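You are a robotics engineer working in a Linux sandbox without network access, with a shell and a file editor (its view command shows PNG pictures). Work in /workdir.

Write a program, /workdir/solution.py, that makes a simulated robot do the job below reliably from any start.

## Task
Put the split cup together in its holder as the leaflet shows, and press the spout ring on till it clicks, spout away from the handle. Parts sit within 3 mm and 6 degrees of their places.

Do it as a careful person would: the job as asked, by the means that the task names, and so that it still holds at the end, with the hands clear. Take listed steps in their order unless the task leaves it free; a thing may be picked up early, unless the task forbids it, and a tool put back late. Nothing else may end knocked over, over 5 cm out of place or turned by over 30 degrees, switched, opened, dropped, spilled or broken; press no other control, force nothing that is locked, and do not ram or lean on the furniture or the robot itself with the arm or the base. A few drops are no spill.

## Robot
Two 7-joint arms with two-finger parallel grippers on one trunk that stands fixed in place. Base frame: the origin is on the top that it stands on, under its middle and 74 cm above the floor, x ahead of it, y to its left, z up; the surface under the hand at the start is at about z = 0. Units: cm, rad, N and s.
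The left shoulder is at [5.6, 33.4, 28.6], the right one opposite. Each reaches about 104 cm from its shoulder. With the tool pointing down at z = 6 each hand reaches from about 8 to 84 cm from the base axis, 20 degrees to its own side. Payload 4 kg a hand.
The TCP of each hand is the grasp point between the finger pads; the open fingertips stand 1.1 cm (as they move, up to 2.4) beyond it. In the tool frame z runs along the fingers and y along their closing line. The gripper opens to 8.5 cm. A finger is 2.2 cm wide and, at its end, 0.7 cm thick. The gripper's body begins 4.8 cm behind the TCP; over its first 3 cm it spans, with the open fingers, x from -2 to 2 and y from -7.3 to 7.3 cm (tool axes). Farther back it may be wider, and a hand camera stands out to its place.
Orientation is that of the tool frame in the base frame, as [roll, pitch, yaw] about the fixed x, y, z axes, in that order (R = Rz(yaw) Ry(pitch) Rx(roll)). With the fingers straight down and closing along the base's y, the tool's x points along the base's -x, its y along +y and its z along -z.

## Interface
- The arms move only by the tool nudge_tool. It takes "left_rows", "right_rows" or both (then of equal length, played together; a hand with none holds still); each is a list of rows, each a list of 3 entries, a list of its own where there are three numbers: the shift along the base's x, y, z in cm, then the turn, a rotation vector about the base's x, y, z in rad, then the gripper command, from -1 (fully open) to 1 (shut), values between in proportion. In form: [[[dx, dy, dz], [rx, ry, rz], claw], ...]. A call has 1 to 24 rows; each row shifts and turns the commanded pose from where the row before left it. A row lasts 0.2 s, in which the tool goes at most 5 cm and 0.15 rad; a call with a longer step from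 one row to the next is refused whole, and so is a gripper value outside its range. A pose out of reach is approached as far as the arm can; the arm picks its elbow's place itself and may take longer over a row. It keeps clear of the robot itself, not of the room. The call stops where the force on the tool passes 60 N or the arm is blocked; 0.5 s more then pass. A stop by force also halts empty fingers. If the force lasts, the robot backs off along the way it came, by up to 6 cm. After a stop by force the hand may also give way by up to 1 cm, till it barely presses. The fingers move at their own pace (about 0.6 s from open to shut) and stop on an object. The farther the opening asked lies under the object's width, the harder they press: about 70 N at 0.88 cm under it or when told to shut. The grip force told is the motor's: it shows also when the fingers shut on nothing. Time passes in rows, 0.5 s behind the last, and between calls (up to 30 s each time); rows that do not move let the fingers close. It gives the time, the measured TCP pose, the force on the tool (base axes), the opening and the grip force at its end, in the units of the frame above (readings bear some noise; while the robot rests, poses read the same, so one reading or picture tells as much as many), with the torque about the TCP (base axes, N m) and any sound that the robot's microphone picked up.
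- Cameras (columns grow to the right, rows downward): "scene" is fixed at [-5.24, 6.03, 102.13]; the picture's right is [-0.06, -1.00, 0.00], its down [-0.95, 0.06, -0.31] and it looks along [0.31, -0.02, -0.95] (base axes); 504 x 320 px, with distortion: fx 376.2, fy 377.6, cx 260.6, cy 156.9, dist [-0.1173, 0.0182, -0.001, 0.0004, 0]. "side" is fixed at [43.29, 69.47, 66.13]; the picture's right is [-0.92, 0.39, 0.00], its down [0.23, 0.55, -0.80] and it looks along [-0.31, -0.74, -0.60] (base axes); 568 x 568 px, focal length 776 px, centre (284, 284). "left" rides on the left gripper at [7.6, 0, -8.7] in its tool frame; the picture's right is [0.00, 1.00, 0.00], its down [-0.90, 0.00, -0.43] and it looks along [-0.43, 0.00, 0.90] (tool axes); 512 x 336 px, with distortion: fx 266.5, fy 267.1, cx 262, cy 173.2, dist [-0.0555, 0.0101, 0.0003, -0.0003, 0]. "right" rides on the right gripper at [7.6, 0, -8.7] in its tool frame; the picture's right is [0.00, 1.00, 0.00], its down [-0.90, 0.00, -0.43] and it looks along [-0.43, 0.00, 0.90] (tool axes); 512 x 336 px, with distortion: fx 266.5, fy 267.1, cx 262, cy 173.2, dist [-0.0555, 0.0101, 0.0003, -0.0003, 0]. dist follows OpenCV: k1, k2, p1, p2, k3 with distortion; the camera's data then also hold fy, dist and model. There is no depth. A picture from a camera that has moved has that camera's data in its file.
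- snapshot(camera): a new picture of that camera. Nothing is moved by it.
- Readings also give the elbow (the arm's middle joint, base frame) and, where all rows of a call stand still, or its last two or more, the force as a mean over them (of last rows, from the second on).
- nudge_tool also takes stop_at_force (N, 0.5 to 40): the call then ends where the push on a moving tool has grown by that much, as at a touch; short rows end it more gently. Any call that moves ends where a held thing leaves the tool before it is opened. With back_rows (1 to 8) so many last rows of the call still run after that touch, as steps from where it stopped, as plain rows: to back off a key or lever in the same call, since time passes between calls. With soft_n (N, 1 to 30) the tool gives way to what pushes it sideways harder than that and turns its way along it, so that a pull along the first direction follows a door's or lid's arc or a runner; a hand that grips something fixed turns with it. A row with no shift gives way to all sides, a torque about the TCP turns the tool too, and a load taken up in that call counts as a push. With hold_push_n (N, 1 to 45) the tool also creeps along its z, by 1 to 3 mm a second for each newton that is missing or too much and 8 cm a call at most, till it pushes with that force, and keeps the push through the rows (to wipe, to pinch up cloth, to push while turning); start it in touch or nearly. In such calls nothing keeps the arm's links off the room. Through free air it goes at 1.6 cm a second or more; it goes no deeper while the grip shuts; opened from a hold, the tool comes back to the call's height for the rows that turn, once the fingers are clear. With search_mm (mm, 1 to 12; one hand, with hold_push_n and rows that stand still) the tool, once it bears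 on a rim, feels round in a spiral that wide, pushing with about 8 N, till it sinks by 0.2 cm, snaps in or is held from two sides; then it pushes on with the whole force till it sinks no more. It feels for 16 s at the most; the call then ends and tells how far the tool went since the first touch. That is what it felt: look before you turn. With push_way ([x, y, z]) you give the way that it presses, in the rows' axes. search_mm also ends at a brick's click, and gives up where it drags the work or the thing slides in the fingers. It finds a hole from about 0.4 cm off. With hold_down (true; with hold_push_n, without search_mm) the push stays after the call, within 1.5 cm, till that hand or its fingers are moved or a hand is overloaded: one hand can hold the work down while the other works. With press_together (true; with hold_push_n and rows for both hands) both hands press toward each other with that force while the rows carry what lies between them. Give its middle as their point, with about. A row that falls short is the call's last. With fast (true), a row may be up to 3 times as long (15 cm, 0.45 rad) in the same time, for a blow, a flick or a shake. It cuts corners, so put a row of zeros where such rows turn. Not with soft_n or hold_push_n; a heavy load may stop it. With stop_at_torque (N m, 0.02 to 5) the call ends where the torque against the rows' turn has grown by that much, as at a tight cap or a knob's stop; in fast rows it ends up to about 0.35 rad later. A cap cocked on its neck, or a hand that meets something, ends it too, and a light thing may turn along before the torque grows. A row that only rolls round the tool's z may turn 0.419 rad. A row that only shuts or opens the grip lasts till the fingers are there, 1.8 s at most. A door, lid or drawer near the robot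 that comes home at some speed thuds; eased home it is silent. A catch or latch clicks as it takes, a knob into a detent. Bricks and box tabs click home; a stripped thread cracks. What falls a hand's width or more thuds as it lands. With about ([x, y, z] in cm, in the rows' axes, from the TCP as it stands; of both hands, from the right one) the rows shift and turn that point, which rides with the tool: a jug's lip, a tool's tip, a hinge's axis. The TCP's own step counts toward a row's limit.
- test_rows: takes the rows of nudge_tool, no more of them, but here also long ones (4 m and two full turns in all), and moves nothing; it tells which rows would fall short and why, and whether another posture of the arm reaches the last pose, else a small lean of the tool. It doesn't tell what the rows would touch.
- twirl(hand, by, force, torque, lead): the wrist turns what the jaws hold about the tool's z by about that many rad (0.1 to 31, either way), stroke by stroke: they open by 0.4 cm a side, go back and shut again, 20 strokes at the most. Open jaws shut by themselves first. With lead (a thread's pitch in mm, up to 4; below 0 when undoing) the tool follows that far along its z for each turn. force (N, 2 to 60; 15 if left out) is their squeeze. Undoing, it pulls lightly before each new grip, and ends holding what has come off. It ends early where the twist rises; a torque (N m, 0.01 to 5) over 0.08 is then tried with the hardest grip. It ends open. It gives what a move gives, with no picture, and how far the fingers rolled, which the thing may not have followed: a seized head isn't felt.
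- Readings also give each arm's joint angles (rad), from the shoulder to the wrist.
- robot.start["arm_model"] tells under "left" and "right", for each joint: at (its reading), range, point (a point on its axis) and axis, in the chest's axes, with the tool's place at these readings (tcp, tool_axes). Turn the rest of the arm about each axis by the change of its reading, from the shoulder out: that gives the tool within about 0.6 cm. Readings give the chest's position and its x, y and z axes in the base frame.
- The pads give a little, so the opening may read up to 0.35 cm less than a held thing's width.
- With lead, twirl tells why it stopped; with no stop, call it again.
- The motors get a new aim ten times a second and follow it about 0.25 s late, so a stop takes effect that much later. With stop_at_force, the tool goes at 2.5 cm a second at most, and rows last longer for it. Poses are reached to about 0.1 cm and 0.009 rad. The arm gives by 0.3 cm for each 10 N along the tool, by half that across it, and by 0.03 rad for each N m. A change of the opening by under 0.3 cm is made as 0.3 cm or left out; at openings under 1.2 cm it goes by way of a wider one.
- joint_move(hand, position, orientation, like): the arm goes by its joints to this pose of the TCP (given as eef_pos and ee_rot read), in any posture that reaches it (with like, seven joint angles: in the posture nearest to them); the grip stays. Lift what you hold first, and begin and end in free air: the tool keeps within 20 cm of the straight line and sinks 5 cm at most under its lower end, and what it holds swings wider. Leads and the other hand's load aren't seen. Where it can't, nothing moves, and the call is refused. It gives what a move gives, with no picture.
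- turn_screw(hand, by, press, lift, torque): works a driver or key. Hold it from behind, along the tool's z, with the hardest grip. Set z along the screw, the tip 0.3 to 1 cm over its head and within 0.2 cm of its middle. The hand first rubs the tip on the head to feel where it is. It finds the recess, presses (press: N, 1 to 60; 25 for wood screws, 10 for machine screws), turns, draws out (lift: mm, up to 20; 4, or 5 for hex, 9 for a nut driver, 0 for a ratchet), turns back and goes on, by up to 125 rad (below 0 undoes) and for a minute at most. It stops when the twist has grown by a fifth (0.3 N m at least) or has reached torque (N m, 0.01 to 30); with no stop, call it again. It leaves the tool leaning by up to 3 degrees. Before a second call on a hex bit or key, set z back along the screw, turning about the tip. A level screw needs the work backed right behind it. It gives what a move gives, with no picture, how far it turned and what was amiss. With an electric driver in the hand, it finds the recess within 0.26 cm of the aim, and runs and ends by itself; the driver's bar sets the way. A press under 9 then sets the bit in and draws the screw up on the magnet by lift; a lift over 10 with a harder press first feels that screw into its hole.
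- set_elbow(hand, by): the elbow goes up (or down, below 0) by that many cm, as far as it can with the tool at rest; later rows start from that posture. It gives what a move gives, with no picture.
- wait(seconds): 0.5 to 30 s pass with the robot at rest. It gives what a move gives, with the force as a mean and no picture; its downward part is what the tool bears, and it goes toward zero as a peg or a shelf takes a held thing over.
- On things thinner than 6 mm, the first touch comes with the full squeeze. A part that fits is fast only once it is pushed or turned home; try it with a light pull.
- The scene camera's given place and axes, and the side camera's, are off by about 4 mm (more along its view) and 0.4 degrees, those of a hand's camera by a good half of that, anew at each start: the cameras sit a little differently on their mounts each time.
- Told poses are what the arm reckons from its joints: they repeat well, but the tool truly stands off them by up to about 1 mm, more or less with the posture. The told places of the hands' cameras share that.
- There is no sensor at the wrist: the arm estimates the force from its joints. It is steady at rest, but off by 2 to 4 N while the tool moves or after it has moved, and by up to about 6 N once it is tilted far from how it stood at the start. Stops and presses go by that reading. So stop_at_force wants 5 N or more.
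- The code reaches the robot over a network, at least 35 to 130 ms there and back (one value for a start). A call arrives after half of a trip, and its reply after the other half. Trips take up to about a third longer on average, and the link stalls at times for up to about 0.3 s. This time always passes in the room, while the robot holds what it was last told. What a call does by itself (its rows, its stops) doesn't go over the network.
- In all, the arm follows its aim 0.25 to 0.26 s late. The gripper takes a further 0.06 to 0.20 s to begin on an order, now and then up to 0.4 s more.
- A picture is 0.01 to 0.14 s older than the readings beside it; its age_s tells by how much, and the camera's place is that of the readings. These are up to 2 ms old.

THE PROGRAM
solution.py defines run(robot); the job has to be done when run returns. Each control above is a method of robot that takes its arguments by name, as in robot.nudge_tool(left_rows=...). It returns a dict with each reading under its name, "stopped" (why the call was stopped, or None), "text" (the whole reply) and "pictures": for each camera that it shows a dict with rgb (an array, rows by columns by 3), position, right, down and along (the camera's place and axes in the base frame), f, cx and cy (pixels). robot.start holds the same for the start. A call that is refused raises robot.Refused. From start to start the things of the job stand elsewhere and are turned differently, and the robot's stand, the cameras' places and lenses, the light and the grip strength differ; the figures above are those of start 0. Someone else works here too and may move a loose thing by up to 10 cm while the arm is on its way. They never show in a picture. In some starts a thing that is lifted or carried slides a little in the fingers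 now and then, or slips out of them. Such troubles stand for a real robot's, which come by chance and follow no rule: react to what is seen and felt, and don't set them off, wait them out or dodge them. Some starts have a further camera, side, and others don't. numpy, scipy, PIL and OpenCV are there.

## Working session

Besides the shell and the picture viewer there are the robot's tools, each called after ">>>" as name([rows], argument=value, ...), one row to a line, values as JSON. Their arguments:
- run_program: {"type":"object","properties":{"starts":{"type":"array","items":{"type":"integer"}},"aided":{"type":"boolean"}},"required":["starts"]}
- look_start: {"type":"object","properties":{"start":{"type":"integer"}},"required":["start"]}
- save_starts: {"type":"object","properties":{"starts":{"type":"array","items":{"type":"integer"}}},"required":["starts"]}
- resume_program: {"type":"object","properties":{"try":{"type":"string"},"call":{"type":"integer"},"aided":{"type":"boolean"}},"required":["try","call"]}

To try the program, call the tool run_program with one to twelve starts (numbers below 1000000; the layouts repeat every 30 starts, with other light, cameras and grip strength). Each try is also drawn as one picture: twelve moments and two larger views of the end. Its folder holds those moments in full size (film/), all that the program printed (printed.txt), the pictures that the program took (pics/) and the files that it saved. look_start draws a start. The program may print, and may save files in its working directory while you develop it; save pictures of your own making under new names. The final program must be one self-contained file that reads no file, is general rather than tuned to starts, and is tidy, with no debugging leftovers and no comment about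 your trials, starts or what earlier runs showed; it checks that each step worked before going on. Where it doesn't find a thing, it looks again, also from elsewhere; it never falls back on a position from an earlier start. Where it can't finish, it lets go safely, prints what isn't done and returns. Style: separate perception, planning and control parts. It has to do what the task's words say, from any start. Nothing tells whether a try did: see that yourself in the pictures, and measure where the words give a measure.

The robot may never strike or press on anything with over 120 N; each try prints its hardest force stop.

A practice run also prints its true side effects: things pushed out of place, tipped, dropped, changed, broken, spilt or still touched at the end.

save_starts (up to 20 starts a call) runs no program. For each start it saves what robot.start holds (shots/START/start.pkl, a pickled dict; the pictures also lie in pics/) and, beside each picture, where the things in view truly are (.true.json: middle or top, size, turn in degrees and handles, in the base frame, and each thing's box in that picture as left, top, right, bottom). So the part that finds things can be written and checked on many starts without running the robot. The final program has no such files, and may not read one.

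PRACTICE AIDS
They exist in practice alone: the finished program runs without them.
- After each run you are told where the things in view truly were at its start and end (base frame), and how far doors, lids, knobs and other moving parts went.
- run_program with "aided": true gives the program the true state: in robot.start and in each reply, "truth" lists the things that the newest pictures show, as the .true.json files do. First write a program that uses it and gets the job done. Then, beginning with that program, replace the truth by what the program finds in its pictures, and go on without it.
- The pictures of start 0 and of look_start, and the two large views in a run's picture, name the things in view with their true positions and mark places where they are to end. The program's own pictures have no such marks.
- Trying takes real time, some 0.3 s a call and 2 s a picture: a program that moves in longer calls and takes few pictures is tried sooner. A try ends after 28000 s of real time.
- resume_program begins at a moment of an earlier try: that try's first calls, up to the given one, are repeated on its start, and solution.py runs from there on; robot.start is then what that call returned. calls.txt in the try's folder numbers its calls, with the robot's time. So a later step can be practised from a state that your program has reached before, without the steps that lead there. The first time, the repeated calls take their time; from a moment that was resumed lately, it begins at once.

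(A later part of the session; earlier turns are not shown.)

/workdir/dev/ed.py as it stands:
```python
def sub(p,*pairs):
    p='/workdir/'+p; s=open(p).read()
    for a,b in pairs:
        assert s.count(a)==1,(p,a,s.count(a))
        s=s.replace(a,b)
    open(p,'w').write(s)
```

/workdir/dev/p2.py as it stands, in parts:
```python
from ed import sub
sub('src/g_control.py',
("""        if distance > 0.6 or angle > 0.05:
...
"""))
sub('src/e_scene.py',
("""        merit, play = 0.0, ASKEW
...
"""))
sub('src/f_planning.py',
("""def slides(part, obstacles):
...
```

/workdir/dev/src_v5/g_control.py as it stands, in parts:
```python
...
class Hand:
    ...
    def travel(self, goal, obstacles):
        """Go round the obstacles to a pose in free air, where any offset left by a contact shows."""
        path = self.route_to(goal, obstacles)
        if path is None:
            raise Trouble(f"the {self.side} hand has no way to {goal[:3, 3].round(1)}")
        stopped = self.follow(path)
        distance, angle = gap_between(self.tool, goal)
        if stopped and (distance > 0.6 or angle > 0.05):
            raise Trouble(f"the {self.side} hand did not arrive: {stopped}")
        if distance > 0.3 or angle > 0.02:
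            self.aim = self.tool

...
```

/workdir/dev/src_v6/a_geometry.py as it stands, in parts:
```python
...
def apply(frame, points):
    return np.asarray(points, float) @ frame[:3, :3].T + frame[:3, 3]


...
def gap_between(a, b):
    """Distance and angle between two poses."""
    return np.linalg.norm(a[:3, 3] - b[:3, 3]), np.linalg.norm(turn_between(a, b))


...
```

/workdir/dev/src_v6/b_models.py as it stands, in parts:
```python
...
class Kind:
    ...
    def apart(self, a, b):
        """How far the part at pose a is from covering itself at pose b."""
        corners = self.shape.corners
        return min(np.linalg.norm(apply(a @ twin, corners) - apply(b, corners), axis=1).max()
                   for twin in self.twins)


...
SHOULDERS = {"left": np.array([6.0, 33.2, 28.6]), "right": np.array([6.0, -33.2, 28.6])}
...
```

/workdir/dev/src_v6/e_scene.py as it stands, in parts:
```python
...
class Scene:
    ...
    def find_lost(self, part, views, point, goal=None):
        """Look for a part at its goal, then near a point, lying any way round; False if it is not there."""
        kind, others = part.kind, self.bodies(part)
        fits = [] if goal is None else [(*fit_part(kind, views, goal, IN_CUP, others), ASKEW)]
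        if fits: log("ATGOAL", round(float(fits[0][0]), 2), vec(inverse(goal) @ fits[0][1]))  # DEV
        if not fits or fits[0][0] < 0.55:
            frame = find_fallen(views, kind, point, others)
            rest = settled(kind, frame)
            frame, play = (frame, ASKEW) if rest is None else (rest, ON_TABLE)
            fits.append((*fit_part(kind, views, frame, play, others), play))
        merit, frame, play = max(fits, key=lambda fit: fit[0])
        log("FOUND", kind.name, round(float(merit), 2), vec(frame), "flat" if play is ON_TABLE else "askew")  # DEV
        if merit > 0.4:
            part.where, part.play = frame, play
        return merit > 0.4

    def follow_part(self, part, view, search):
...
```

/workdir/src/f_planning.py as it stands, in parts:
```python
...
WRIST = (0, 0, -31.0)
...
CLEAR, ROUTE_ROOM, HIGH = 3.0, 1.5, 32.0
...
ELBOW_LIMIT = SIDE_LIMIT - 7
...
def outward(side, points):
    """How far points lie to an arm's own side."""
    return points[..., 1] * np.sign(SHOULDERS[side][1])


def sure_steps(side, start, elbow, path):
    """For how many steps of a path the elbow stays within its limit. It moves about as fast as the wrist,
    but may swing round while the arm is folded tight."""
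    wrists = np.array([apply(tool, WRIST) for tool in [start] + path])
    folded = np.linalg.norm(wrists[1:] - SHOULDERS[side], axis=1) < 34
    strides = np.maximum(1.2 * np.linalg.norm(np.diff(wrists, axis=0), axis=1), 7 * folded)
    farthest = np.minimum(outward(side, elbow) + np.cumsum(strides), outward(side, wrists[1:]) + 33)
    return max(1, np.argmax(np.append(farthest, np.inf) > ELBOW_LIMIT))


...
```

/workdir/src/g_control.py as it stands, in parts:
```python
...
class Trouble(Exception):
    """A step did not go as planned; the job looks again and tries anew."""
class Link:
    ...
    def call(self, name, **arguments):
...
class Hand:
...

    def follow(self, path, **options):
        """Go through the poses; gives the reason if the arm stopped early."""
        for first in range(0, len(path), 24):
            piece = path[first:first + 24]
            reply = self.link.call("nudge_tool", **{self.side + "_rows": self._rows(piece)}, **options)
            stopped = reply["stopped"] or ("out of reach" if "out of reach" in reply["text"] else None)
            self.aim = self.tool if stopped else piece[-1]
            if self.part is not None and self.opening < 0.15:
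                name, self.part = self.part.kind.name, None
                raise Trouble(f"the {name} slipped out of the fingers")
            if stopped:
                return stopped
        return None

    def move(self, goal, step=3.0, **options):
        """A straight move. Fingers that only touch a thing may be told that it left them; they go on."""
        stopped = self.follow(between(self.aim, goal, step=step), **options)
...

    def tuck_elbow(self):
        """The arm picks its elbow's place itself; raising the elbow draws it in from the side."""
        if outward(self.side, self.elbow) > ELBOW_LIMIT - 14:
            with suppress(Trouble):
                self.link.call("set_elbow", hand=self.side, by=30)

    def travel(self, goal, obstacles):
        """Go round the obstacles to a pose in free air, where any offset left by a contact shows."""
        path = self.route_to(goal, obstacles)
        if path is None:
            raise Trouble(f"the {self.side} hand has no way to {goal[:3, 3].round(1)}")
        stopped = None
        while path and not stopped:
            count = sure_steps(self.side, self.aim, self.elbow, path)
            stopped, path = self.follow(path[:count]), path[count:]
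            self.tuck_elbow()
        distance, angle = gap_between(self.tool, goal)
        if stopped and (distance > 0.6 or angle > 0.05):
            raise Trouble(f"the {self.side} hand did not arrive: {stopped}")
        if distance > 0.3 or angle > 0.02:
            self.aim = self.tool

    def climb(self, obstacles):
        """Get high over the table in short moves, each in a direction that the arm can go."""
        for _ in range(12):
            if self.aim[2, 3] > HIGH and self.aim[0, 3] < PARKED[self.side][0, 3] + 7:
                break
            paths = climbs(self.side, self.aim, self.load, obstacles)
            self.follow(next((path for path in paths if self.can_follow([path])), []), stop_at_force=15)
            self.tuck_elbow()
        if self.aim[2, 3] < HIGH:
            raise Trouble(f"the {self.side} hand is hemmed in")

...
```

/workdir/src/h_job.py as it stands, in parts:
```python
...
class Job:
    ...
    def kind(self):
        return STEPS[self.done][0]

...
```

```bash
cd /workdir; cat > /tmp/p5.py <<'E'
from ed import sub
sub('src/f_planning.py',
('''    """For how many steps of a path the elbow stays within its limit. It moves about as fast as the wrist,
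    but may swing round while the arm is folded tight."""
    wrists = np.array([apply(tool, WRIST) for tool in [start] + path])
    folded = np.linalg.norm(wrists[1:] - SHOULDERS[side], axis=1) < 34
    strides = np.maximum(1.2 * np.linalg.norm(np.diff(wrists, axis=0), axis=1), 7 * folded)
    farthest = np.minimum(outward(side, elbow) + np.cumsum(strides), outward(side, wrists[1:]) + 33)
    return max(1, np.argmax(np.append(farthest, np.inf) > ELBOW_LIMIT))
''','''    """For how many steps of a path the elbow stays within its limit, or else a short stretch. It moves
    about as fast as the wrist, but may swing round while the arm is folded tight."""
    wrists = np.array([apply(tool, WRIST) for tool in [start] + path])
    sizes = np.array([gap_between(a, b) for a, b in zip([start] + path, path)]) @ (1, 25)
    folded = np.linalg.norm(wrists[1:] - SHOULDERS[side], axis=1) < 34
    strides = np.maximum(1.2 * np.linalg.norm(np.diff(wrists, axis=0), axis=1), folded * np.minimum(2.5 * sizes, 7))
    farthest = np.minimum(outward(side, elbow) + np.cumsum(strides), outward(side, wrists[1:]) + 33)
    return max(1, np.argmax(np.append((farthest > ELBOW_LIMIT) & (np.cumsum(sizes) > 1.7), True)))
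'''))
sub('src/g_control.py',
('''        for first in range(0, len(path), 24):
            piece = path[first:first + 24]
''','''        while path:
            count = sure_steps(self.side, self.aim, self.elbow, path[:24])
            piece, path, elbow = path[:count], path[count:], self.elbow
'''),
('''            if stopped:
                return stopped
        return None
''','''            if stopped:
                return stopped
            if outward(self.side, self.elbow - elbow) > 0.3:
                self.tuck_elbow()
        return None
'''),
('''    def tuck_elbow(self):
        """The arm picks its elbow's place itself; raising the elbow draws it in from the side."""
        if outward(self.side, self.elbow) > ELBOW_LIMIT - 14:
            with suppress(Trouble):
                self.link.call("set_elbow", hand=self.side, by=30)

''',''),
('''    def follow(self, path, **options):
''','''    def tuck_elbow(self):
        """The arm picks its elbow's place itself; raising the elbow draws it in from the side."""
        if outward(self.side, self.elbow) > ELBOW_LIMIT - 14:
            with suppress(Trouble):
                self.link.call("set_elbow", hand=self.side, by=30)
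        if outward(self.side, self.elbow) > ELBOW_LIMIT:
            raise Trouble(f"the {self.side} elbow swings too far out")

    def follow(self, path, **options):
'''),
('''        stopped = None
        while path and not stopped:
            count = sure_steps(self.side, self.aim, self.elbow, path)
            stopped, path = self.follow(path[:count]), path[count:]
            self.tuck_elbow()
''','''        stopped = self.follow(path)
'''),
('''            self.tuck_elbow()
        if self.aim[2, 3] < HIGH:''','''        if self.aim[2, 3] < HIGH:'''))
E
PYTHONPATH=dev python3 /tmp/p5.py; dev/lg.sh 032_start143 200 | awk '/TROUBLE DROPPED/{n++} n>=2' | grep -v -E "^(SPOUT|LOOKS|AIM|OFF|SCENE)" | head -70
```

```text
TROUBLE DROPPED
TRACES blue divider [[28.8, 49.3, 2.0], [31.8, 3.1, 2.0]] [26.99 23.38 30.83]
FALLEN blue divider [242, 101, -67, 244, 105, -63, -10, 48]
FOUND blue divider 0.84 [  27.29   53.04    3.48   -2.05 -126.82  125.92] askew
PLAN left 11.41 blue divider [  27.29   53.04    3.48   -2.05 -126.82  125.92] grip 0.3 2.2 0.0 tilt 0.01 0.85 to [ 47.2 -31.2   2.4]
FOLLOW blue divider [0.97] [  27.33   53.06    3.5    -2.18 -126.55  126.  ] was [  27.29   53.04    3.48   -2.05 -126.82  125.92]
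FOLLOW blue divider [0.97] [  27.32   53.04    3.52   -2.2  -126.19  126.37] was [  27.33   53.06    3.5    -2.18 -126.55  126.  ]
GRIP [-0.03 -0.   -0.04 -0.1  -0.08 -0.08] 0.29 [-0.3  0.6  1.1]
FALLEN blue divider [173, 56, -123, -119, 175, -28, -19, -131]
FOUND blue divider 0.8 [  50.47  -27.85    0.09  100.71   41.93 -100.7 ] flat
PLAN right 4.98 blue divider [  50.47  -27.85    0.09  100.71   41.93 -100.7 ] grip 2.4 4.2 1.1 tilt 0.7 0.87 to [22.   5.   5.7]
FOLLOW blue divider [0.83] [  50.53  -27.7     0.09  100.59   42.07 -100.58] was [  50.47  -27.85    0.09  100.71   41.93 -100.7 ]
FOLLOW blue divider [0.8] [  50.51  -27.76    0.07  100.62   42.04 -100.6 ] was [  50.53  -27.7     0.09  100.59   42.07 -100.58]
TROUBLE the right hand was stopped: stopped in row 4 (right hand): the arm was blocked (upper arm on something outside); the commanded pose is now the measured one
TRACES blue divider [[47.1, -30.5, 2.0], [31.8, 3.2, 2.0]] [ 50.507 -27.759   0.075]
FALLEN blue divider [329, -195, 167, -186, 331, -162, -164, 37]
FOUND blue divider 0.77 [  50.49  -27.85    0.09  100.76   41.87 -100.75] flat
PLAN right 5.69 blue divider [  50.49  -27.85    0.09  100.76   41.87 -100.75] grip 2.4 4.2 1.2 tilt 0.8 0.77 to [22.   5.   5.7]
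FOLLOW blue divider [0.77] [  50.6   -27.64    0.13  100.69   41.95 -100.69] was [  50.49  -27.85    0.09  100.76   41.87 -100.75]
FOLLOW blue divider [0.86] [  50.66  -27.62    0.18  100.76   41.85 -100.78] was [  50.6   -27.64    0.13  100.69   41.95 -100.69]
GRIP [-0.27  0.1   1.02 -0.25 -0.07 -0.22] 2.4 [-0.6 -0.6  4.3]
TROUBLE the blue divider slipped out of the fingers
TRACES blue divider [[46.8, -30.8, 2.0], [31.7, 3.2, 2.0]] [ 44.19 -34.09  16.97]
FALLEN blue divider [294, -195, 111, -179, 287, -199, 39, -162]
FOUND blue divider 0.77 [  50.26  -28.13    0.1   101.25   41.31 -101.25] flat
PLAN right 6.62 blue divider [  50.26  -28.13    0.1   101.25   41.31 -101.25] grip 2.4 4.2 1.1 tilt 0.7 0.87 to [22.   5.   5.7]
FOLLOW blue divider [0.83] [  50.26  -27.97    0.08  101.16   41.42 -101.15] was [  50.26  -28.13    0.1   101.25   41.31 -101.25]
FOLLOW blue divider [0.8] [  50.28  -28.01    0.08  101.16   41.42 -101.15] was [  50.26  -27.97    0.08  101.16   41.42 -101.15]
TROUBLE the right hand was stopped: stopped in row 2 (right hand): the arm was blocked (upper arm on something outside); the commanded pose is now the measured one
TRACES blue divider [[31.8, 3.1, 2.0], [46.8, -30.8, 2.0]] [ 50.277 -28.008   0.082]
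FALLEN blue divider [-67, -47, 15, -9, -48, -112, -13, -43]
FOUND blue divider 0.57 [28.38  6.06  0.6   7.86 -0.55  0.77] askew
TROUBLE no hand can take the blue divider
TRACES blue divider [[31.8, 3.3, 2.0], [46.8, -30.7, 2.0]] [28.38   6.064  0.605]
FALLEN blue divider [-65, -41, 31, -45, -35, -9, 0, -26]
FOUND blue divider 0.92 [28.4   5.04  0.14  3.29 -0.36 -0.94] askew
TROUBLE no hand can take the blue divider
TRACES blue divider [[46.8, -30.8, 2.0], [31.7, 3.9, 2.0]] [28.4    5.045  0.143]
FALLEN blue divider [357, 359, -189, 165, -180, -197, 40, -157]
FOUND blue divider 0.8 [  50.24  -28.1     0.09  101.12   41.45 -101.11] flat
PLAN right 7.31 blue divider [  50.24  -28.1     0.09  101.12   41.45 -101.11] grip 2.4 4.2 1.2 tilt 0.8 0.77 to [22.   5.   5.7]
FOLLOW blue divider [0.77] [  50.37  -27.91    0.13  101.2    41.35 -101.2 ] was [  50.24  -28.1     0.09  101.12   41.45 -101.11]
FOLLOW blue divider [0.88] [  50.4   -27.92    0.16  101.47   41.05 -101.47] was [  50.37  -27.91    0.13  101.2    41.35 -101.2 ]
GRIP [-0.29  0.09  1.04 -0.04 -0.17  0.04] 2.4 [2.7 0.9 1.8]
ENTRY blue divider (0, 0) 7.15 in
DOWN [ -2.99  -0.07   3.27   0.53  -0.13 179.75]
ATGOAL 0.64 [ 0.11 -0.07  0.02  0.06  0.08  0.31]
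FOUND blue divider 0.64 [22.14  4.96  0.98  0.06  0.08  0.19] askew
PLAN left 0.23 handle [  8.59 -15.99  -0.08   0.01  -0.01 -72.26] grip 1.45 4.0 0.0 tilt 0.2 0.2 to [25.  -2.3  5.2]
FOLLOW handle [0.86] [  8.42 -16.01  -0.07   0.01  -0.01 -72.  ] was [  8.59 -15.99  -0.08   0.01  -0.01 -72.26]
FOLLOW handle [0.72] [  8.42 -15.98  -0.04   0.    -0.01 -71.13] was [  8.42 -16.01  -0.07   0.01  -0.01 -72.  ]
GRIP [-0.04  0.02  0.09  0.07  0.05  0.19] 1.54 [-0.6 -0.1  0.7]
TROUBLE the handle slipped out of the fingers
TRACES handle [[29.0, -14.0, 2.0]] [18.72 -8.21 26.76]
FALLEN handle [610, 161, 64, 600, 234, 114, 155, 471]
FOUND handle 0.84 [ 26.69 -13.4    2.18 -60.34  82.89 -81.62] askew
PLAN left -4.54 handle [ 26.69 -13.4    2.18 -60.34  82.89 -81.62] grip 0.0 0.0 0.0 tilt 0.0 0.0 to [21.2 -9.6  2.1]
FOLLOW handle [0.9] [ 26.71 -13.44   2.14 -60.42  82.19 -82.73] was [ 26.69 -13.4    2.18 -60.34  82.89 -81.62]
FOLLOW handle [0.95] [ 26.72 -13.4    2.17 -59.76  82.56 -82.67] was [ 26.71 -13.44   2.14 -60.42  82.19 -82.73]
FALLEN handle [-5, 362, 373, 13, 381, 18, 3, -47]
FOUND handle 0.89 [ 18.94  -8.93   2.2  -59.62  82.39 -82.22] askew
PLAN right 3.12 handle [ 18.94  -8.93   2.2  -59.62  82.39 -82.22] grip 2.2 3.8 0.0 tilt 0.77 0.8 to [34.  40.   2.4]
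FOLLOW handle [0.92] [ 19.1   -8.99   2.33 -58.75  83.19 -81.93] was [ 18.94  -8.93   2.2  -59.62  82.39 -82.22]
FOLLOW handle [0.91] [ 19.18  -9.08   2.3  -59.59  82.77 -82.68] was [ 19.1   -8.99   2.33 -58.75  83.19 -81.93]
GRIP [-0.04  0.01  0.01  0.04 -0.14 -0.05] 2.21 [0.7 0.1 0.6]
TROUBLE the handle slipped out of the fingers
TRACES handle [[37.2, -16.7, 2.0]] [26.39  1.37 28.94]
FALLEN handle [464, 336, 340, 122, 14, 137, -72, 157]
FOUND handle 0.65 [ 34.94 -16.51   0.91  -0.99  90.17 -10.63] flat
PLAN left 4.29 handle [ 34.94 -16.51   0.91  -0.99  90.17 -10.63] grip 4.38 6.18 1.2 tilt 0.81 0.77 to [ 48.  -32.    2.4]
```

```bash
cd /workdir; cat > /tmp/p6.py <<'E'
from ed import sub
sub('src/e_scene.py',
('''        if merit > 0.4:
            part.where, part.play = frame, play
        return merit > 0.4
''','''        twins = [body.frame for body in others if body.shape is kind.shape]
        if merit < 0.4 or any(kind.apart(frame, twin) < 2.0 for twin in twins):
            return False
        part.where, part.play = frame, play
        return True
'''))
E
PYTHONPATH=dev python3 /tmp/p6.py; dev/build.sh dev/e8.py
```

```text
2188 solution.py
```

>>> run_program(starts=[140,143,185,186,188,191,194,197,199,203], aided=true)

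```text
start 140: the program ran to its end; ended at 678 s after 409 calls; force stops 0; side effects: none; picture: runs/033_start140/film.png
truly, at the start (base frame, cm): medium divider middle [26.3, 24.0, 5.4], turned -173.0 degrees; narrow divider middle [19.9, 23.2, 5.4], turned -173.0 degrees; wide divider middle [29.4, 24.4, 5.4], turned -173.0 degrees; medium divider middle [32.6, 24.8, 5.4], turned -173.0 degrees; narrow divider middle [23.1, 23.6, 5.4], turned -173.0 degrees; cup handle middle [13.1, 10.9, 2.4], turned -58.0 degrees; spout ring middle [32.3, -5.7, 1.2], turned -96.0 degrees; cup leaflet middle [55.6, 15.2, 13.3], turned -90.0 degrees; split cup middle [25.0, 9.4, 4.6], turned -180.0 degrees; divider rack middle [26.3, 24.0, 1.3], turned -83.0 degrees
truly, at the end (base frame, cm): medium divider middle [23.5, 10.0, 5.8], turned 180.0 degrees; narrow divider middle [22.1, 9.9, 5.8], turned 180.0 degrees; wide divider middle [25.0, 10.0, 5.8], turned 180.0 degrees; medium divider middle [26.5, 10.0, 5.8], turned 180.0 degrees; narrow divider middle [28.0, 10.0, 5.8], turned 0.0 degrees; cup handle middle [25.0, 2.7, 5.2], turned 180.0 degrees; spout ring middle [25.0, 10.8, 9.0], turned -180.0 degrees; divider rack middle [26.5, 24.0, 1.3], turned -83.0 degrees; cup leaflet middle [55.6, 15.2, 13.3], turned -90.0 degrees
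Trouble: DROPPED.
Trouble: DROPPED.
Trouble: DROPPED.
The cup is assembled.

start 143: the program ran to its end; ended at 1068 s after 612 calls; force stops 0; side effects: none; picture: runs/033_start143/film.png
truly, at the start (base frame, cm): medium divider middle [29.6, 23.4, 5.4], turned -180.0 degrees; narrow divider middle [23.2, 23.3, 5.4], turned -180.0 degrees; wide divider middle [32.8, 23.4, 5.4], turned -180.0 degrees; medium divider middle [36.0, 23.4, 5.4], turned -180.0 degrees; narrow divider middle [26.4, 23.4, 5.4], turned -180.0 degrees; cup handle middle [8.4, -16.0, 2.4], turned -72.0 degrees; spout ring middle [29.5, -21.0, 1.2], turned -149.0 degrees; cup leaflet middle [51.7, -0.1, 13.3], turned -95.0 degrees; split cup middle [25.0, 4.4, 4.6], turned -180.0 degrees; divider rack middle [29.6, 23.4, 1.3], turned -90.0 degrees
truly, at the end (base frame, cm): medium divider middle [23.4, 5.1, 5.8], turned 0.0 degrees; narrow divider middle [21.9, 5.1, 5.8], turned 0.0 degrees; wide divider middle [25.0, 5.1, 5.8], turned -180.0 degrees; medium divider middle [26.5, 5.0, 5.8], turned -180.0 degrees; narrow divider middle [27.9, 5.0, 5.8], turned 0.0 degrees; cup handle middle [25.0, -2.2, 5.2], turned 0.0 degrees; spout ring middle [25.0, 5.9, 9.0], turned 180.0 degrees; divider rack middle [29.6, 23.4, 1.3], turned -90.0 degrees
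Trouble: DROPPED.
Trouble: the right hand has no way to [25.9  5.  21.6].
Trouble: DROPPED.
Trouble: DROPPED.
The cup is assembled.

start 185: the program ran to its end; ended at 1141 s after 634 calls; force stops 0; side effects: none; picture: runs/033_start185/film.png
truly, at the start (base frame, cm): medium divider middle [25.9, 23.2, 5.4], turned -179.0 degrees; narrow divider middle [19.5, 23.1, 5.4], turned -179.0 degrees; wide divider middle [29.1, 23.2, 5.4], turned -179.0 degrees; medium divider middle [32.3, 23.2, 5.4], turned -179.0 degrees; narrow divider middle [22.7, 23.1, 5.4], turned -179.0 degrees; cup handle middle [39.8, -5.8, 2.4], turned -153.0 degrees; spout ring middle [11.1, -18.6, 1.2], turned -6.0 degrees; split cup middle [30.0, -0.6, 4.6], turned -180.0 degrees; cup leaflet middle [54.4, 7.5, 13.3], turned -90.0 degrees; divider rack middle [25.9, 23.2, 1.3], turned -89.0 degrees
truly, at the end (base frame, cm): medium divider middle [28.5, 0.0, 5.8], turned 179.0 degrees; narrow divider middle [33.0, 0.1, 5.8], turned 179.0 degrees; wide divider middle [30.1, 0.0, 5.8], turned 179.0 degrees; medium divider middle [31.5, 0.0, 5.8], turned 179.0 degrees; narrow divider middle [27.0, 0.1, 5.8], turned 179.0 degrees; cup handle middle [30.0, -7.2, 5.2], turned 179.0 degrees; spout ring middle [30.1, 0.9, 9.0], turned 180.0 degrees; divider rack middle [26.0, 23.2, 1.3], turned -89.0 degrees
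Trouble: DROPPED.
Trouble: the yellow divider slipped out of the fingers.
Trouble: the left hand was stopped: stopped in row 1 (left hand): the arm was blocked (forearm on something outside); the commanded pose is now the measured one.
Trouble: the yellow divider slipped out of the fingers.
Trouble: DROPPED.
The cup is assembled.

start 186: the program ran to its end; ended at 1050 s after 613 calls; force stops 0; side effects: none; picture: runs/033_start186/film.png
truly, at the start (base frame, cm): medium divider middle [23.6, 29.3, 5.4], turned -176.0 degrees; narrow divider middle [17.2, 28.9, 5.4], turned -176.0 degrees; wide divider middle [26.8, 29.5, 5.4], turned -176.0 degrees; medium divider middle [29.9, 29.7, 5.4], turned -176.0 degrees; narrow divider middle [20.4, 29.1, 5.4], turned -176.0 degrees; cup handle middle [24.0, -11.0, 2.4], turned -96.0 degrees; spout ring middle [29.2, -28.6, 1.2], turned -133.0 degrees; cup leaflet middle [50.1, -6.4, 13.3], turned -92.0 degrees; split cup middle [25.0, 4.4, 4.6], turned -180.0 degrees; divider rack middle [23.6, 29.3, 1.3], turned -86.0 degrees
truly, at the end (base frame, cm): medium divider middle [23.5, 5.0, 5.8], turned 0.0 degrees; narrow divider middle [22.0, 5.1, 5.8], turned 179.0 degrees; wide divider middle [25.1, 5.0, 5.8], turned 180.0 degrees; medium divider middle [26.6, 5.0, 5.8], turned 180.0 degrees; narrow divider middle [28.1, 4.9, 5.8], turned 179.0 degrees; cup handle middle [25.0, -2.3, 5.2], turned 179.0 degrees; spout ring middle [25.0, 5.8, 9.0], turned -179.0 degrees; divider rack middle [23.6, 29.3, 1.3], turned -86.0 degrees
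Trouble: DROPPED.
Trouble: DROPPED.
Trouble: the right hand has no way to [25.8  5.  21.6].
Trouble: the right hand has no way to [25.8  5.  21.5].
Trouble: the right hand has no way to [25.8  5.  21.6].
The cup is assembled.

start 188: the program ran to its end; ended at 891 s after 511 calls; force stops 0; side effects: none; picture: runs/033_start188/film.png
truly, at the start (base frame, cm): medium divider middle [22.6, 20.2, 5.4], turned 166.0 degrees; narrow divider middle [16.4, 21.7, 5.4], turned 166.0 degrees; wide divider middle [25.7, 19.4, 5.4], turned 166.0 degrees; medium divider middle [28.8, 18.7, 5.4], turned 166.0 degrees; narrow divider middle [19.5, 21.0, 5.4], turned 166.0 degrees; cup handle middle [28.1, -18.0, 2.4], turned -76.0 degrees; spout ring middle [7.3, -16.7, 1.2], turned 66.0 degrees; cup leaflet middle [53.9, 1.8, 13.3], turned -85.0 degrees; split cup middle [25.0, -0.6, 4.6], turned -180.0 degrees; divider rack middle [22.6, 20.2, 1.3], turned -104.0 degrees
truly, at the end (base frame, cm): medium divider middle [23.5, 0.0, 5.8], turned 0.0 degrees; narrow divider middle [22.1, 0.0, 5.8], turned 180.0 degrees; wide divider middle [25.1, -0.1, 5.8], turned 180.0 degrees; medium divider middle [26.6, -0.1, 5.8], turned 0.0 degrees; narrow divider middle [28.1, -0.1, 5.8], turned 0.0 degrees; cup handle middle [25.0, -7.3, 5.2], turned 180.0 degrees; spout ring middle [25.0, 0.8, 9.0], turned -180.0 degrees; divider rack middle [22.6, 20.2, 1.3], turned -104.0 degrees
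Trouble: DROPPED.
Trouble: DROPPED.
Trouble: the handle slipped out of the fingers.
Trouble: DROPPED.
The cup is assembled.

start 191: the program ran to its end; ended at 1886 s after 971 calls; force stops 0; side effects: none; picture: runs/033_start191/film.png
truly, at the start (base frame, cm): medium divider middle [26.8, 29.2, 5.4], turned 151.0 degrees; narrow divider middle [21.2, 32.2, 5.4], turned 151.0 degrees; wide divider middle [29.6, 27.6, 5.4], turned 151.0 degrees; medium divider middle [32.4, 26.1, 5.4], turned 151.0 degrees; narrow divider middle [24.0, 30.7, 5.4], turned 151.0 degrees; cup handle middle [4.8, -10.5, 2.4], turned -36.0 degrees; spout ring middle [28.2, -13.1, 1.2], turned -26.0 degrees; cup leaflet middle [49.6, 5.8, 13.3], turned -91.0 degrees; split cup middle [20.0, 4.4, 4.6], turned -180.0 degrees; divider rack middle [26.8, 29.2, 1.3], turned -119.0 degrees
truly, at the end (base frame, cm): medium divider middle [21.5, 5.0, 5.8], turned -179.0 degrees; narrow divider middle [17.0, 4.9, 5.8], turned -179.0 degrees; wide divider middle [20.0, 5.0, 5.8], turned -179.0 degrees; medium divider middle [18.5, 5.0, 5.8], turned 1.0 degrees; narrow divider middle [23.0, 5.0, 5.8], turned -179.0 degrees; cup handle middle [20.0, -2.3, 5.2], turned -179.0 degrees; spout ring middle [20.0, 5.8, 9.0], turned 180.0 degrees; divider rack middle [27.1, 29.0, 1.3], turned -119.0 degrees
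Trouble: DROPPED.
Trouble: the yellow divider slipped out of the fingers.
Trouble: no yellow divider is in sight.
Trouble: no yellow divider is in sight.
Trouble: DROPPED.
Trouble: the left hand was stopped: stopped in row 4 (left hand): the force on the tool changed by as much as was asked; the commanded pose now lies on the row's line, as far along as the tool got.
The cup is assembled.

start 194: the program ran to its end; ended at 1229 s after 723 calls; force stops 0; side effects: none; picture: runs/033_start194/film.png
truly, at the start (base frame, cm): medium divider middle [28.3, 12.3, 5.4], turned 150.0 degrees; narrow divider middle [22.7, 15.5, 5.4], turned 150.0 degrees; wide divider middle [31.1, 10.8, 5.4], turned 150.0 degrees; medium divider middle [33.9, 9.2, 5.4], turned 150.0 degrees; narrow divider middle [25.5, 13.9, 5.4], turned 150.0 degrees; cup handle middle [46.4, -14.2, 2.4], turned 34.0 degrees; spout ring middle [16.0, -12.0, 1.2], turned -179.0 degrees; split cup middle [35.0, -5.6, 4.6], turned -180.0 degrees; cup leaflet middle [64.7, -5.3, 13.3], turned -87.0 degrees; divider rack middle [28.3, 12.3, 1.3], turned -120.0 degrees
truly, at the end (base frame, cm): medium divider middle [33.6, -5.0, 5.8], turned 179.0 degrees; narrow divider middle [32.0, -5.0, 5.8], turned 179.0 degrees; wide divider middle [35.1, -5.0, 5.8], turned 179.0 degrees; medium divider middle [36.5, -5.1, 5.8], turned 179.0 degrees; narrow divider middle [38.0, -5.0, 5.8], turned 0.0 degrees; cup handle middle [35.0, -12.3, 5.2], turned -1.0 degrees; spout ring middle [35.0, -4.2, 9.0], turned 180.0 degrees
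Trouble: DROPPED.
Trouble: DROPPED.
Trouble: the left hand was stopped: stopped in row 2 (left hand): the arm was blocked (arm near the robot's body); the commanded pose is now the measured one.
Trouble: the blue divider slipped out of the fingers.
Trouble: DROPPED.
Trouble: DROPPED.
The cup is assembled.

start 197: the program ran to its end; ended at 1003 s after 598 calls; force stops 0; side effects: none; picture: runs/033_start197/film.png
truly, at the start (base frame, cm): medium divider middle [23.9, 23.3, 5.4], turned -156.0 degrees; narrow divider middle [18.1, 20.6, 5.4], turned -156.0 degrees; wide divider middle [26.9, 24.6, 5.4], turned -156.0 degrees; medium divider middle [29.8, 25.9, 5.4], turned -156.0 degrees; narrow divider middle [21.0, 22.0, 5.4], turned -156.0 degrees; cup handle middle [27.6, -21.9, 2.4], turned 117.0 degrees; spout ring middle [34.0, -35.8, 1.2], turned -81.0 degrees; cup leaflet middle [55.0, -4.2, 13.3], turned -90.0 degrees; split cup middle [25.0, -5.6, 4.6], turned -180.0 degrees; divider rack middle [23.9, 23.3, 1.3], turned -66.0 degrees
truly, at the end (base frame, cm): medium divider middle [23.5, -5.0, 5.8], turned 0.0 degrees; narrow divider middle [28.1, -5.0, 5.8], turned 180.0 degrees; wide divider middle [25.1, -5.0, 5.8], turned 179.0 degrees; medium divider middle [26.5, -5.1, 5.8], turned -1.0 degrees; narrow divider middle [22.1, -4.9, 5.8], turned 179.0 degrees; cup handle middle [25.0, -12.3, 5.2], turned -1.0 degrees; spout ring middle [25.1, -4.2, 9.0], turned -180.0 degrees; divider rack middle [24.0, 23.3, 1.3], turned -66.0 degrees
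Trouble: DROPPED.
Trouble: DROPPED.
Trouble: DROPPED.
The cup is assembled.

start 199: the program ran to its end; ended at 937 s after 548 calls; force stops 0; side effects: none; picture: runs/033_start199/film.png
truly, at the start (base frame, cm): medium divider middle [35.2, 21.1, 5.4], turned 154.0 degrees; narrow divider middle [29.4, 24.0, 5.4], turned 154.0 degrees; wide divider middle [38.0, 19.7, 5.4], turned 154.0 degrees; medium divider middle [40.9, 18.3, 5.4], turned 154.0 degrees; narrow divider middle [32.3, 22.5, 5.4], turned 154.0 degrees; cup handle middle [14.0, 0.9, 2.4], turned 80.0 degrees; spout ring middle [33.5, -23.8, 1.2], turned -76.0 degrees; split cup middle [30.0, -0.6, 4.6], turned -180.0 degrees; cup leaflet middle [57.8, -6.2, 13.3], turned -92.0 degrees; divider rack middle [35.2, 21.1, 1.3], turned -116.0 degrees
truly, at the end (base frame, cm): medium divider middle [28.6, 0.0, 5.8], turned -180.0 degrees; narrow divider middle [33.1, 0.0, 5.8], turned -180.0 degrees; wide divider middle [30.0, 0.0, 5.8], turned -180.0 degrees; medium divider middle [31.6, 0.0, 5.8], turned -180.0 degrees; narrow divider middle [27.0, 0.0, 5.8], turned -180.0 degrees; cup handle middle [30.1, -7.3, 5.2], turned -180.0 degrees; spout ring middle [30.1, 0.8, 9.0], turned 180.0 degrees; divider rack middle [35.2, 21.2, 1.3], turned -116.0 degrees
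Trouble: DROPPED.
Trouble: DROPPED.
Trouble: the left hand has no way to [29.  -0.  21.6].
The cup is assembled.

start 203: the program ran to its end; ended at 1262 s after 803 calls; force stops 0; side effects: none; picture: runs/033_start203/film.png
truly, at the start (base frame, cm): medium divider middle [29.6, 23.4, 5.4], turned -180.0 degrees; narrow divider middle [23.2, 23.4, 5.4], turned -180.0 degrees; wide divider middle [32.8, 23.4, 5.4], turned -180.0 degrees; medium divider middle [36.0, 23.4, 5.4], turned -180.0 degrees; narrow divider middle [26.4, 23.4, 5.4], turned -180.0 degrees; cup handle middle [8.4, -16.0, 2.4], turned -72.0 degrees; spout ring middle [29.5, -20.9, 1.2], turned -149.0 degrees; cup leaflet middle [51.7, -0.1, 13.3], turned -95.0 degrees; divider rack middle [29.6, 23.4, 1.3], turned -90.0 degrees; split cup middle [25.0, 4.4, 4.6], turned -180.0 degrees
truly, at the end (base frame, cm): medium divider middle [23.5, 5.0, 5.8], turned -180.0 degrees; narrow divider middle [28.0, 5.0, 5.8], turned 180.0 degrees; wide divider middle [24.9, 5.0, 5.8], turned 180.0 degrees; medium divider middle [26.5, 5.0, 5.8], turned 0.0 degrees; narrow divider middle [22.0, 5.0, 5.8], turned -180.0 degrees; cup handle middle [25.0, -2.3, 5.2], turned -180.0 degrees; spout ring middle [25.0, 5.8, 9.0], turned 180.0 degrees; divider rack middle [29.6, 23.4, 1.3], turned -90.0 degrees
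Trouble: DROPPED.
Trouble: the left elbow swings too far out.
Trouble: DROPPED.
Trouble: the left hand did not arrive: stopped in row 3 (left hand): the held thing left the tool; the commanded pose is now the measured one.
Trouble: DROPPED.
The cup is assembled.
```

```bash
cd /workdir; grep -l "leant" runs/033_*/log.txt; grep -h -o "hardest press[^']*" runs/033_*/log.txt | sort | uniq -c; f(){ sed -n "$2p" runs/$1/log.txt | sed -E -e 's/ T\[[^]]*\] w[0-9.]+//' -e 's/ g-?[0-9.]+ //' | cut -c1-300; echo; }; n=$(grep -n "TROUBLE the left hand was stopped" runs/033_start185/log.txt | cut -d: -f1); f 033_start185 $((n-14)),$((n+3)); n=$(grep -n "TROUBLE the left hand was stopped" runs/033_start194/log.txt | cut -d: -f1); f 033_start194 $((n-8)),$((n+2))
```

```text
runs/033_start185/log.txt
    234 hardest press of base, trunk or arm so far: 46 N
   #236 snapshot {'camera': 'right'} pic 41
LOOKS 3 of 3
FALLEN yellow divider [439, 439]
FOUND yellow divider 0.73 [  35.09  -23.32    0.08 -100.92   41.68  100.92] flat
SCENE [('yellow divider', array([ 35.09, -23.32, 100.92])), ('pink divider', array([32.36, 23.16,  1.08])), ('pink divider', array([25.89, 23.33,  0.7 ])), ('blue divider', array([19.34, 23.36,  0.49])), ('blue divider', array([22.59, 23.27,  0.83])), ('handle', array([  39.78,   -5.78, -148.52])), 
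   #238 t475.5 right n13 d[-0.79 -1.65 16.  ] -> [34.94, -14.62, 38.0] [3.14, 0.0, 0.002] F[0.6, 0.7, 0.6] q[0.1, 0.1, -0.5, 1.5, 0.1, 1.5, -0.6] e[10, -33, 70] 
   #239 t478.9 right JOINTMOVE -> [34.99, -42.06, 37.96] [3.142, 0.002, 0.0] q[-0.4, -0.0, -0.1, 1.6, -0.0, 1.5, 0.3] e[5, -33, 71] []
PLAN left 5.29 yellow divider [  35.09  -23.32    0.08 -100.92   41.68  100.92] grip 2.4 4.2 1.4 tilt 0.9 0.67 to [30.   0.1  5.7]
   #242 t480.4 left n1 d[0. 0. 0.] -> [34.98, 42.0, 37.99] [-3.142, 0.001, -0.004] F[2.1, -2.8, -0.5] q[-0.1, -0.0, 0.2, 1.7, 0.0, 1.5, 0.3] e[5, 33, 71] 
   #244 t482.0 left n4 d[ -3.66 -14.99   0.  ] -> [31.34, 26.93, 38.0] [-3.135, -0.258, -0.223] F[0.7, 1.0, -1.5] q[0.1, -0.3, -0.1, 1.9, -0.0, 1.3, 0.1] e[-7, 34, 69] 
   #245 t488.0 left n18 d[ -9.14 -37.49 -29.02] -> [22.27, -10.54, 9.03] [3.138, -0.901, -0.778] F[1.6, 0.7, 0.0] q[-0.9, -1.1, -2.0, 2.4, 0.3, -0.6, -1.4] e[-20, 6, 47] 
   #246 snapshot {'camera': 'left'} pic 42
FOLLOW yellow divider [0.74] [  35.17  -23.31    0.06 -100.96   41.63  100.96] was [  35.09  -23.32    0.08 -100.92   41.68  100.92]
   #247 t492.7 left n7 d[ 3.68 -3.59 -4.05]{'stop_at_force': 12} -> [21.12, -11.07, 9.37] [3.11, -0.904, -0.773] F[2.0, 1.3, 0.0] q[-0.9, -2.1, -0.9, 2.4, 1.0, -1.7, -2.7] e[-17, 6, 5] ['the left forearm leant on something, up to 49 N', 'hardest press of base, trunk or arm so far: 46 N', 'stopped in
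TROUBLE the left hand was stopped: stopped in row 1 (left hand): the arm was blocked (forearm on something outside); the commanded pose is now the measured one
   #248 t498.5 left n13 d[ 0.  0. 10.] -> [21.14, -11.08, 19.31] [3.108, -0.902, -0.773] F[2.0, 0.5, 1.1] q[-0.6, -1.1, -1.4, 2.4, 1.2, -0.7, -2.1] e[-26, 12, 46] ['hardest press of base, trunk or arm so far: 46 N']
   #250 t502.5 left n16 d[13.88 25.77 18.63] -> [34.96, 14.8, 38.03] [3.135, 0.004, 0.003] F[1.1, -0.5, -0.1] q[-1.6, -0.6, -1.2, 1.5, 2.5, -1.8, -2.9] e[5, 8, 62] ['hardest press of base, trunk or arm so far: 46 N']
   #251 t516.8 left JOINTMOVE -> [35.0, 41.99, 38.0] [-3.14, 0.0, 0.002] q[-0.4, -0.0, -0.1, 1.6, 0.0, 1.5, 0.3] e[5, 33, 71] ['hardest press of base, trunk or arm so far: 46 N', 'stops so far: 1']

   #294 t502.4 left n1 d[0. 0. 0.] -> [26.36, 12.66, 6.65] [-3.128, 0.752, -0.508] F[2.3, 2.5, 4.8] q[0.5, 0.9, -0.2, 1.7, 0.0, 1.3, -0.3] e[35, 17, 55] 
GRIP [ 0.01  0.02  1.27  0.4  -0.08 -0.03] 7.29 [2.3 2.5 4.8]
   #295 t505.7 left n13 d[ 0.  0. 10.] -> [26.31, 12.69, 16.67] [-3.128, 0.751, -0.508] F[2.4, 0.8, -1.3] q[0.5, 0.7, -0.3, 1.6, -0.0, 1.5, -0.3] e[30, 20, 61] 
   #297 t512.2 left n23 d[  5.05 -37.63 -11.29] -> [31.41, -24.94, 5.31] [-3.14, -0.799, -0.782] F[-1.6, 0.9, 0.7] q[1.8, 1.0, 0.7, 1.9, 0.1, -0.3, -0.9] e[-1, -1, 52] 
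   #298 t514.9 left n11 d[ 0.  0. -3.]{'stop_at_force': 8} -> [31.45, -24.95, 2.35] [-3.14, -0.799, -0.782] F[-0.5, 2.3, 1.4] q[1.8, 1.0, 0.7, 1.9, 0.1, -0.3, -0.9] e[-1, -3, 49] 
   #299 t517.2 left n24 d[ 0.   0.  -2.4]{'stop_at_force': 6} -> [31.42, -24.95, 1.9] [-3.141, -0.804, -0.78] F[-1.0, 1.5, 2.8] q[1.8, 1.1, 0.7, 1.9, 0.1, -0.3, -0.9] e[-2, -3, 49] ["stopped in row 8 (left hand): the force on the tool changed by as much as was asked; the commanded pose now lies on t
   #300 t518.1 left n1 d[0. 0. 0.] -> [31.43, -24.95, 1.89] [-3.136, -0.798, -0.785] F[-1.5, 0.9, 1.9] q[1.8, 1.1, 0.7, 1.9, 0.1, -0.3, -0.9] e[-1, -3, 49] 
   #301 t519.5 left n4 d[-3.07  3.04  4.16] -> [31.0, -24.64, 2.48] [-3.138, -0.798, -0.783] F[-1.6, 0.5, -0.2] q[1.8, 1.0, 0.6, 1.9, -0.0, -0.3, -0.8] e[-1, -2, 50] ["stopped in row 2 (left hand): the arm was blocked (arm near the robot's body); the commanded pose is now the measured one"]
TROUBLE the left hand was stopped: stopped in row 2 (left hand): the arm was blocked (arm near the robot's body); the commanded pose is now the measured one
   #302 t522.7 left n13 d[ 0.  0. 10.] -> [30.99, -24.57, 12.53] [-3.136, -0.798, -0.785] F[-2.8, 3.1, 0.3] q[1.8, 0.8, 0.7, 1.9, 0.0, -0.1, -0.7] e[0, 4, 58] 
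   #304 t526.9 left n17 d[ 4.   39.34 25.52] -> [34.96, 14.71, 38.04] [3.135, 0.0, -0.002] F[1.0, 1.0, 0.7] q[1.5, 0.1, 1.1, 1.6, -0.1, 1.5, -0.5] e[7, 29, 70] 
```

```bash
cd /workdir; f(){ sed -n "$2p" runs/$1/log.txt | sed -E -e 's/ T\[[^]]*\] w[0-9.]+//' -e 's/ g-?[0-9.]+ //' | cut -c1-260; echo; }; for r in 033_start186 033_start199 033_start143; do n=$(grep -n "TROUBLE the .* hand has no way" runs/$r/log.txt | head -1 | cut -d: -f1); grep -n "^PLAN" runs/$r/log.txt | awk -F: -v n=$n '$1<n' | tail -1 | cut -c1-200; f $r $((n-12)),$((n+1)); done
```

```text
238:PLAN right 4.44 pink divider [  46.99   43.82    0.14  100.06   42.66 -100.06] grip 2.4 4.2 1.2 tilt 0.8 0.77 to [23.5  5.   5.7]
   #238 t408.1 right n24 d[  0.08  73.4  -28.05] -> [34.99, 31.34, 9.98] [3.142, -0.803, 0.81] F[0.1, 2.5, 0.1] q[1.0, 0.9, -0.5, 1.6, 1.9, 0.7, -2.0] e[25, -6, 54] 
   #239 snapshot {'camera': 'right'} pic 45
FOLLOW pink divider [0.74] [  46.92   43.61    0.11  100.08   42.64 -100.07] was [  46.99   43.82    0.14  100.06   42.66 -100.06]
   #240 t411.4 right n7 d[ 3.15  3.16 -4.56]{'stop_at_force': 12} -> [38.19, 34.49, 5.38] [3.141, -0.799, 0.808] F[1.5, 2.6, 1.5] q[1.0, 1.1, -0.5, 1.5, 1.9, 0.6, -2.0] e[27, -3, 49] 
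   #241 snapshot {'camera': 'right'} pic 46
FOLLOW pink divider [0.79] [  47.     43.73    0.1   100.03   42.7  -100.02] was [  46.92   43.61    0.11  100.08   42.64 -100.07]
   #242 t413.6 right n4 d[ 1.83  1.92 -2.45]{'stop_at_force': 12} -> [40.0, 36.37, 2.94] [-3.142, -0.801, 0.808] F[0.6, 1.7, 2.4] q[1.0, 1.1, -0.5, 1.4, 1.9, 0.6, -1.9] e[28, -2, 47] 
   #243 t414.3 right n1 d[ 0.03  0.08 -0.03] -> [40.04, 36.46, 2.94] [-3.142, -0.801, 0.808] F[0.5, 1.6, 2.4] q[1.0, 1.1, -0.5, 1.4, 1.9, 0.6, -1.9] e[28, -2, 46] 
   #244 t418.1 right n16 d[ 0.61  0.63 -0.85]{'stop_at_force': 6} -> [40.59, 37.11, 2.32] [-3.142, -0.801, 0.808] F[0.4, 0.2, 2.8] q[1.0, 1.2, -0.5, 1.3, 1.9, 0.6, -1.9] e[28, -2, 46] 
   #245 t419.7 right n1 d[0. 0. 0.] -> [40.68, 37.21, 2.44] [-3.142, -0.803, 0.808] F[1.5, 2.8, 4.9] q[1.0, 1.2, -0.5, 1.3, 1.9, 0.6, -1.9] e[28, -1, 46] 
GRIP [ 0.35 -0.05  1.02  0.02  0.17 -0.04] 2.4 [1.5 2.8 4.9]
   #246 t422.9 right n13 d[ 0.  0. 10.] -> [40.65, 37.14, 12.09] [-3.14, -0.798, 0.808] F[-0.1, 2.5, -0.1] q[0.9, 1.0, -0.6, 1.3, 1.6, 0.6, -1.6] e[27, -5, 51] 
TROUBLE the right hand has no way to [25.8  5.  21.6]
   #247 t426.4 right n13 d[ 0.  0. 10.] -> [40.71, 37.13, 22.13] [-3.14, -0.796, 0.806] F[-0.6, 1.4, -0.8] q[0.9, 0.9, -0.7, 1.3, 1.4, 0.8, -1.3] e[27, -8, 55] 

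250:PLAN left 4.56 pink divider [ 32.01 -48.8    0.08 -69.28  69.3   69.27] grip 2.4 4.2 1.2 tilt 0.8 0.77 to [31.5  0.   5.7]
   #269 t480.4 left n24 d[ -3.03 -73.55 -17.57] -> [31.9, -31.55, 20.46] [3.136, -0.801, -1.566] F[1.2, 1.5, 5.6] q[0.6, 0.8, -0.7, 1.6, 0.1, 0.2, 0.5] e[30, 17, 59] 
   #270 t481.6 left n3 d[  0.     0.   -10.54] -> [31.91, -31.59, 9.89] [3.136, -0.801, -1.566] F[2.6, 0.6, 4.4] q[0.7, 0.9, -0.6, 1.7, 0.1, -0.0, 0.5] e[33, 13, 54] 
   #271 snapshot {'camera': 'left'} pic 47
FOLLOW pink divider [0.79] [ 31.83 -48.79   0.06 -69.04  69.44  69.04] was [ 32.01 -48.8    0.08 -69.28  69.3   69.27]
   #272 t484.9 left n7 d[-0.11 -4.66 -4.55]{'stop_at_force': 12} -> [31.79, -36.21, 5.33] [3.136, -0.798, -1.573] F[1.6, 0.8, 4.8] q[0.8, 1.1, -0.6, 1.5, 0.1, -0.0, 0.5] e[33, 8, 49] 
   #273 snapshot {'camera': 'left'} pic 48
FOLLOW pink divider [0.79] [ 31.86 -48.79   0.07 -69.05  69.44  69.04] was [ 31.83 -48.79   0.06 -69.04  69.44  69.04]
   #274 t487.0 left n4 d[ 0.02 -2.51 -2.43]{'stop_at_force': 12} -> [31.88, -38.76, 2.87] [3.136, -0.798, -1.573] F[2.0, 1.8, 3.8] q[0.8, 1.1, -0.5, 1.4, 0.2, -0.0, 0.5] e[33, 6, 46] 
   #275 t490.8 left n16 d[-0.   -0.88 -0.85]{'stop_at_force': 6} -> [31.88, -39.59, 2.33] [3.14, -0.799, -1.574] F[1.1, 3.8, 6.7] q[0.8, 1.2, -0.5, 1.4, 0.2, -0.0, 0.5] e[33, 5, 46] 
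   #276 t492.2 left n1 d[0. 0. 0.] -> [31.81, -39.65, 2.47] [3.142, -0.805, -1.576] F[0.3, 1.7, 7.7] q[0.8, 1.2, -0.5, 1.4, 0.2, -0.0, 0.5] e[33, 5, 46] 
GRIP [ 0.36  0.1   0.94  0.04  0.28 -0.02] 2.4 [0.3 1.7 7.7]
   #277 t495.4 left n13 d[ 0.  0. 10.] -> [31.84, -39.52, 12.13] [-3.141, -0.799, -1.576] F[-0.4, 1.0, 3.7] q[0.8, 1.0, -0.5, 1.4, 0.1, 0.2, 0.5] e[30, 8, 52] 
TROUBLE the left hand has no way to [29.  -0.  21.6]
   #278 t498.8 left n13 d[ 0.  0. 10.] -> [31.84, -39.58, 22.21] [-3.141, -0.799, -1.576] F[1.5, 0.8, 3.6] q[0.8, 0.8, -0.6, 1.3, 0.1, 0.4, 0.5] e[28, 11, 57] 

208:PLAN right 4.47 pink divider [ 34.23  44.68   0.12  69.11  69.4  -69.11] grip 2.4 4.2 1.2 tilt 0.8 0.77 to [23.5  5.   5.7]
   #213 snapshot {'camera': 'right'} pic 39
FOLLOW pink divider [0.77] [ 34.13  44.77   0.11  69.27  69.3  -69.28] was [ 34.23  44.68   0.12  69.11  69.4  -69.11]
   #214 t376.6 right n7 d[-0.17  4.75 -4.54]{'stop_at_force': 12} -> [34.11, 32.29, 5.33] [3.14, -0.796, 1.574] F[1.9, -0.7, -1.3] q[0.6, 1.1, -0.6, 1.6, 0.1, -0.1, 0.7] e[36, -12, 50] 
   #215 snapshot {'camera': 'right'} pic 40
FOLLOW pink divider [0.79] [ 34.09  44.8    0.08  69.19  69.35 -69.2 ] was [ 34.13  44.77   0.11  69.27  69.3  -69.28]
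   #216 t378.9 right n4 d[-0.02  2.54 -2.47]{'stop_at_force': 12} -> [34.02, 34.81, 2.83] [3.14, -0.796, 1.574] F[0.3, 0.3, -1.8] q[0.7, 1.1, -0.6, 1.5, 0.1, -0.0, 0.7] e[36, -9, 47] 
   #217 t379.7 right n1 d[ 0.07 -0.06  0.04] -> [34.2, 34.78, 2.9] [3.14, -0.797, 1.574] F[0.6, 0.7, -2.3] q[0.7, 1.1, -0.6, 1.5, 0.1, -0.0, 0.7] e[36, -9, 47] 
   #218 t380.6 right n1 d[-0.07 -0.03 -0.02] -> [34.06, 34.73, 2.85] [3.14, -0.796, 1.576] F[0.9, 0.8, -2.5] q[0.7, 1.1, -0.6, 1.5, 0.1, -0.0, 0.7] e[35, -9, 47] 
   #219 t384.4 right n16 d[-0.    0.88 -0.85]{'stop_at_force': 6} -> [34.13, 35.5, 2.31] [3.142, -0.798, 1.574] F[0.6, -0.9, 0.5] q[0.7, 1.1, -0.6, 1.5, 0.1, -0.0, 0.7] e[36, -9, 46] 
   #220 t385.8 right n1 d[0. 0. 0.] -> [34.06, 35.62, 2.42] [3.141, -0.804, 1.576] F[0.2, -0.9, 3.1] q[0.7, 1.1, -0.6, 1.5, 0.1, -0.0, 0.7] e[36, -9, 46] 
GRIP [ 0.28 -0.05  0.95  0.09  0.22 -0.13] 2.4 [ 0.2 -0.9  3.1]
   #221 t389.1 right n13 d[ 0.  0. 10.] -> [34.09, 35.61, 12.13] [-3.141, -0.801, 1.574] F[1.7, -0.4, -1.5] q[0.7, 1.0, -0.6, 1.5, 0.1, 0.1, 0.6] e[33, -11, 53] 
TROUBLE the right hand has no way to [25.9  5.  21.6]
   #222 t392.6 right n13 d[ 0.  0. 10.] -> [34.05, 35.54, 22.11] [3.141, -0.799, 1.576] F[2.5, 1.4, -1.6] q[0.7, 0.8, -0.6, 1.4, 0.1, 0.3, 0.5] e[30, -14, 58] 
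```

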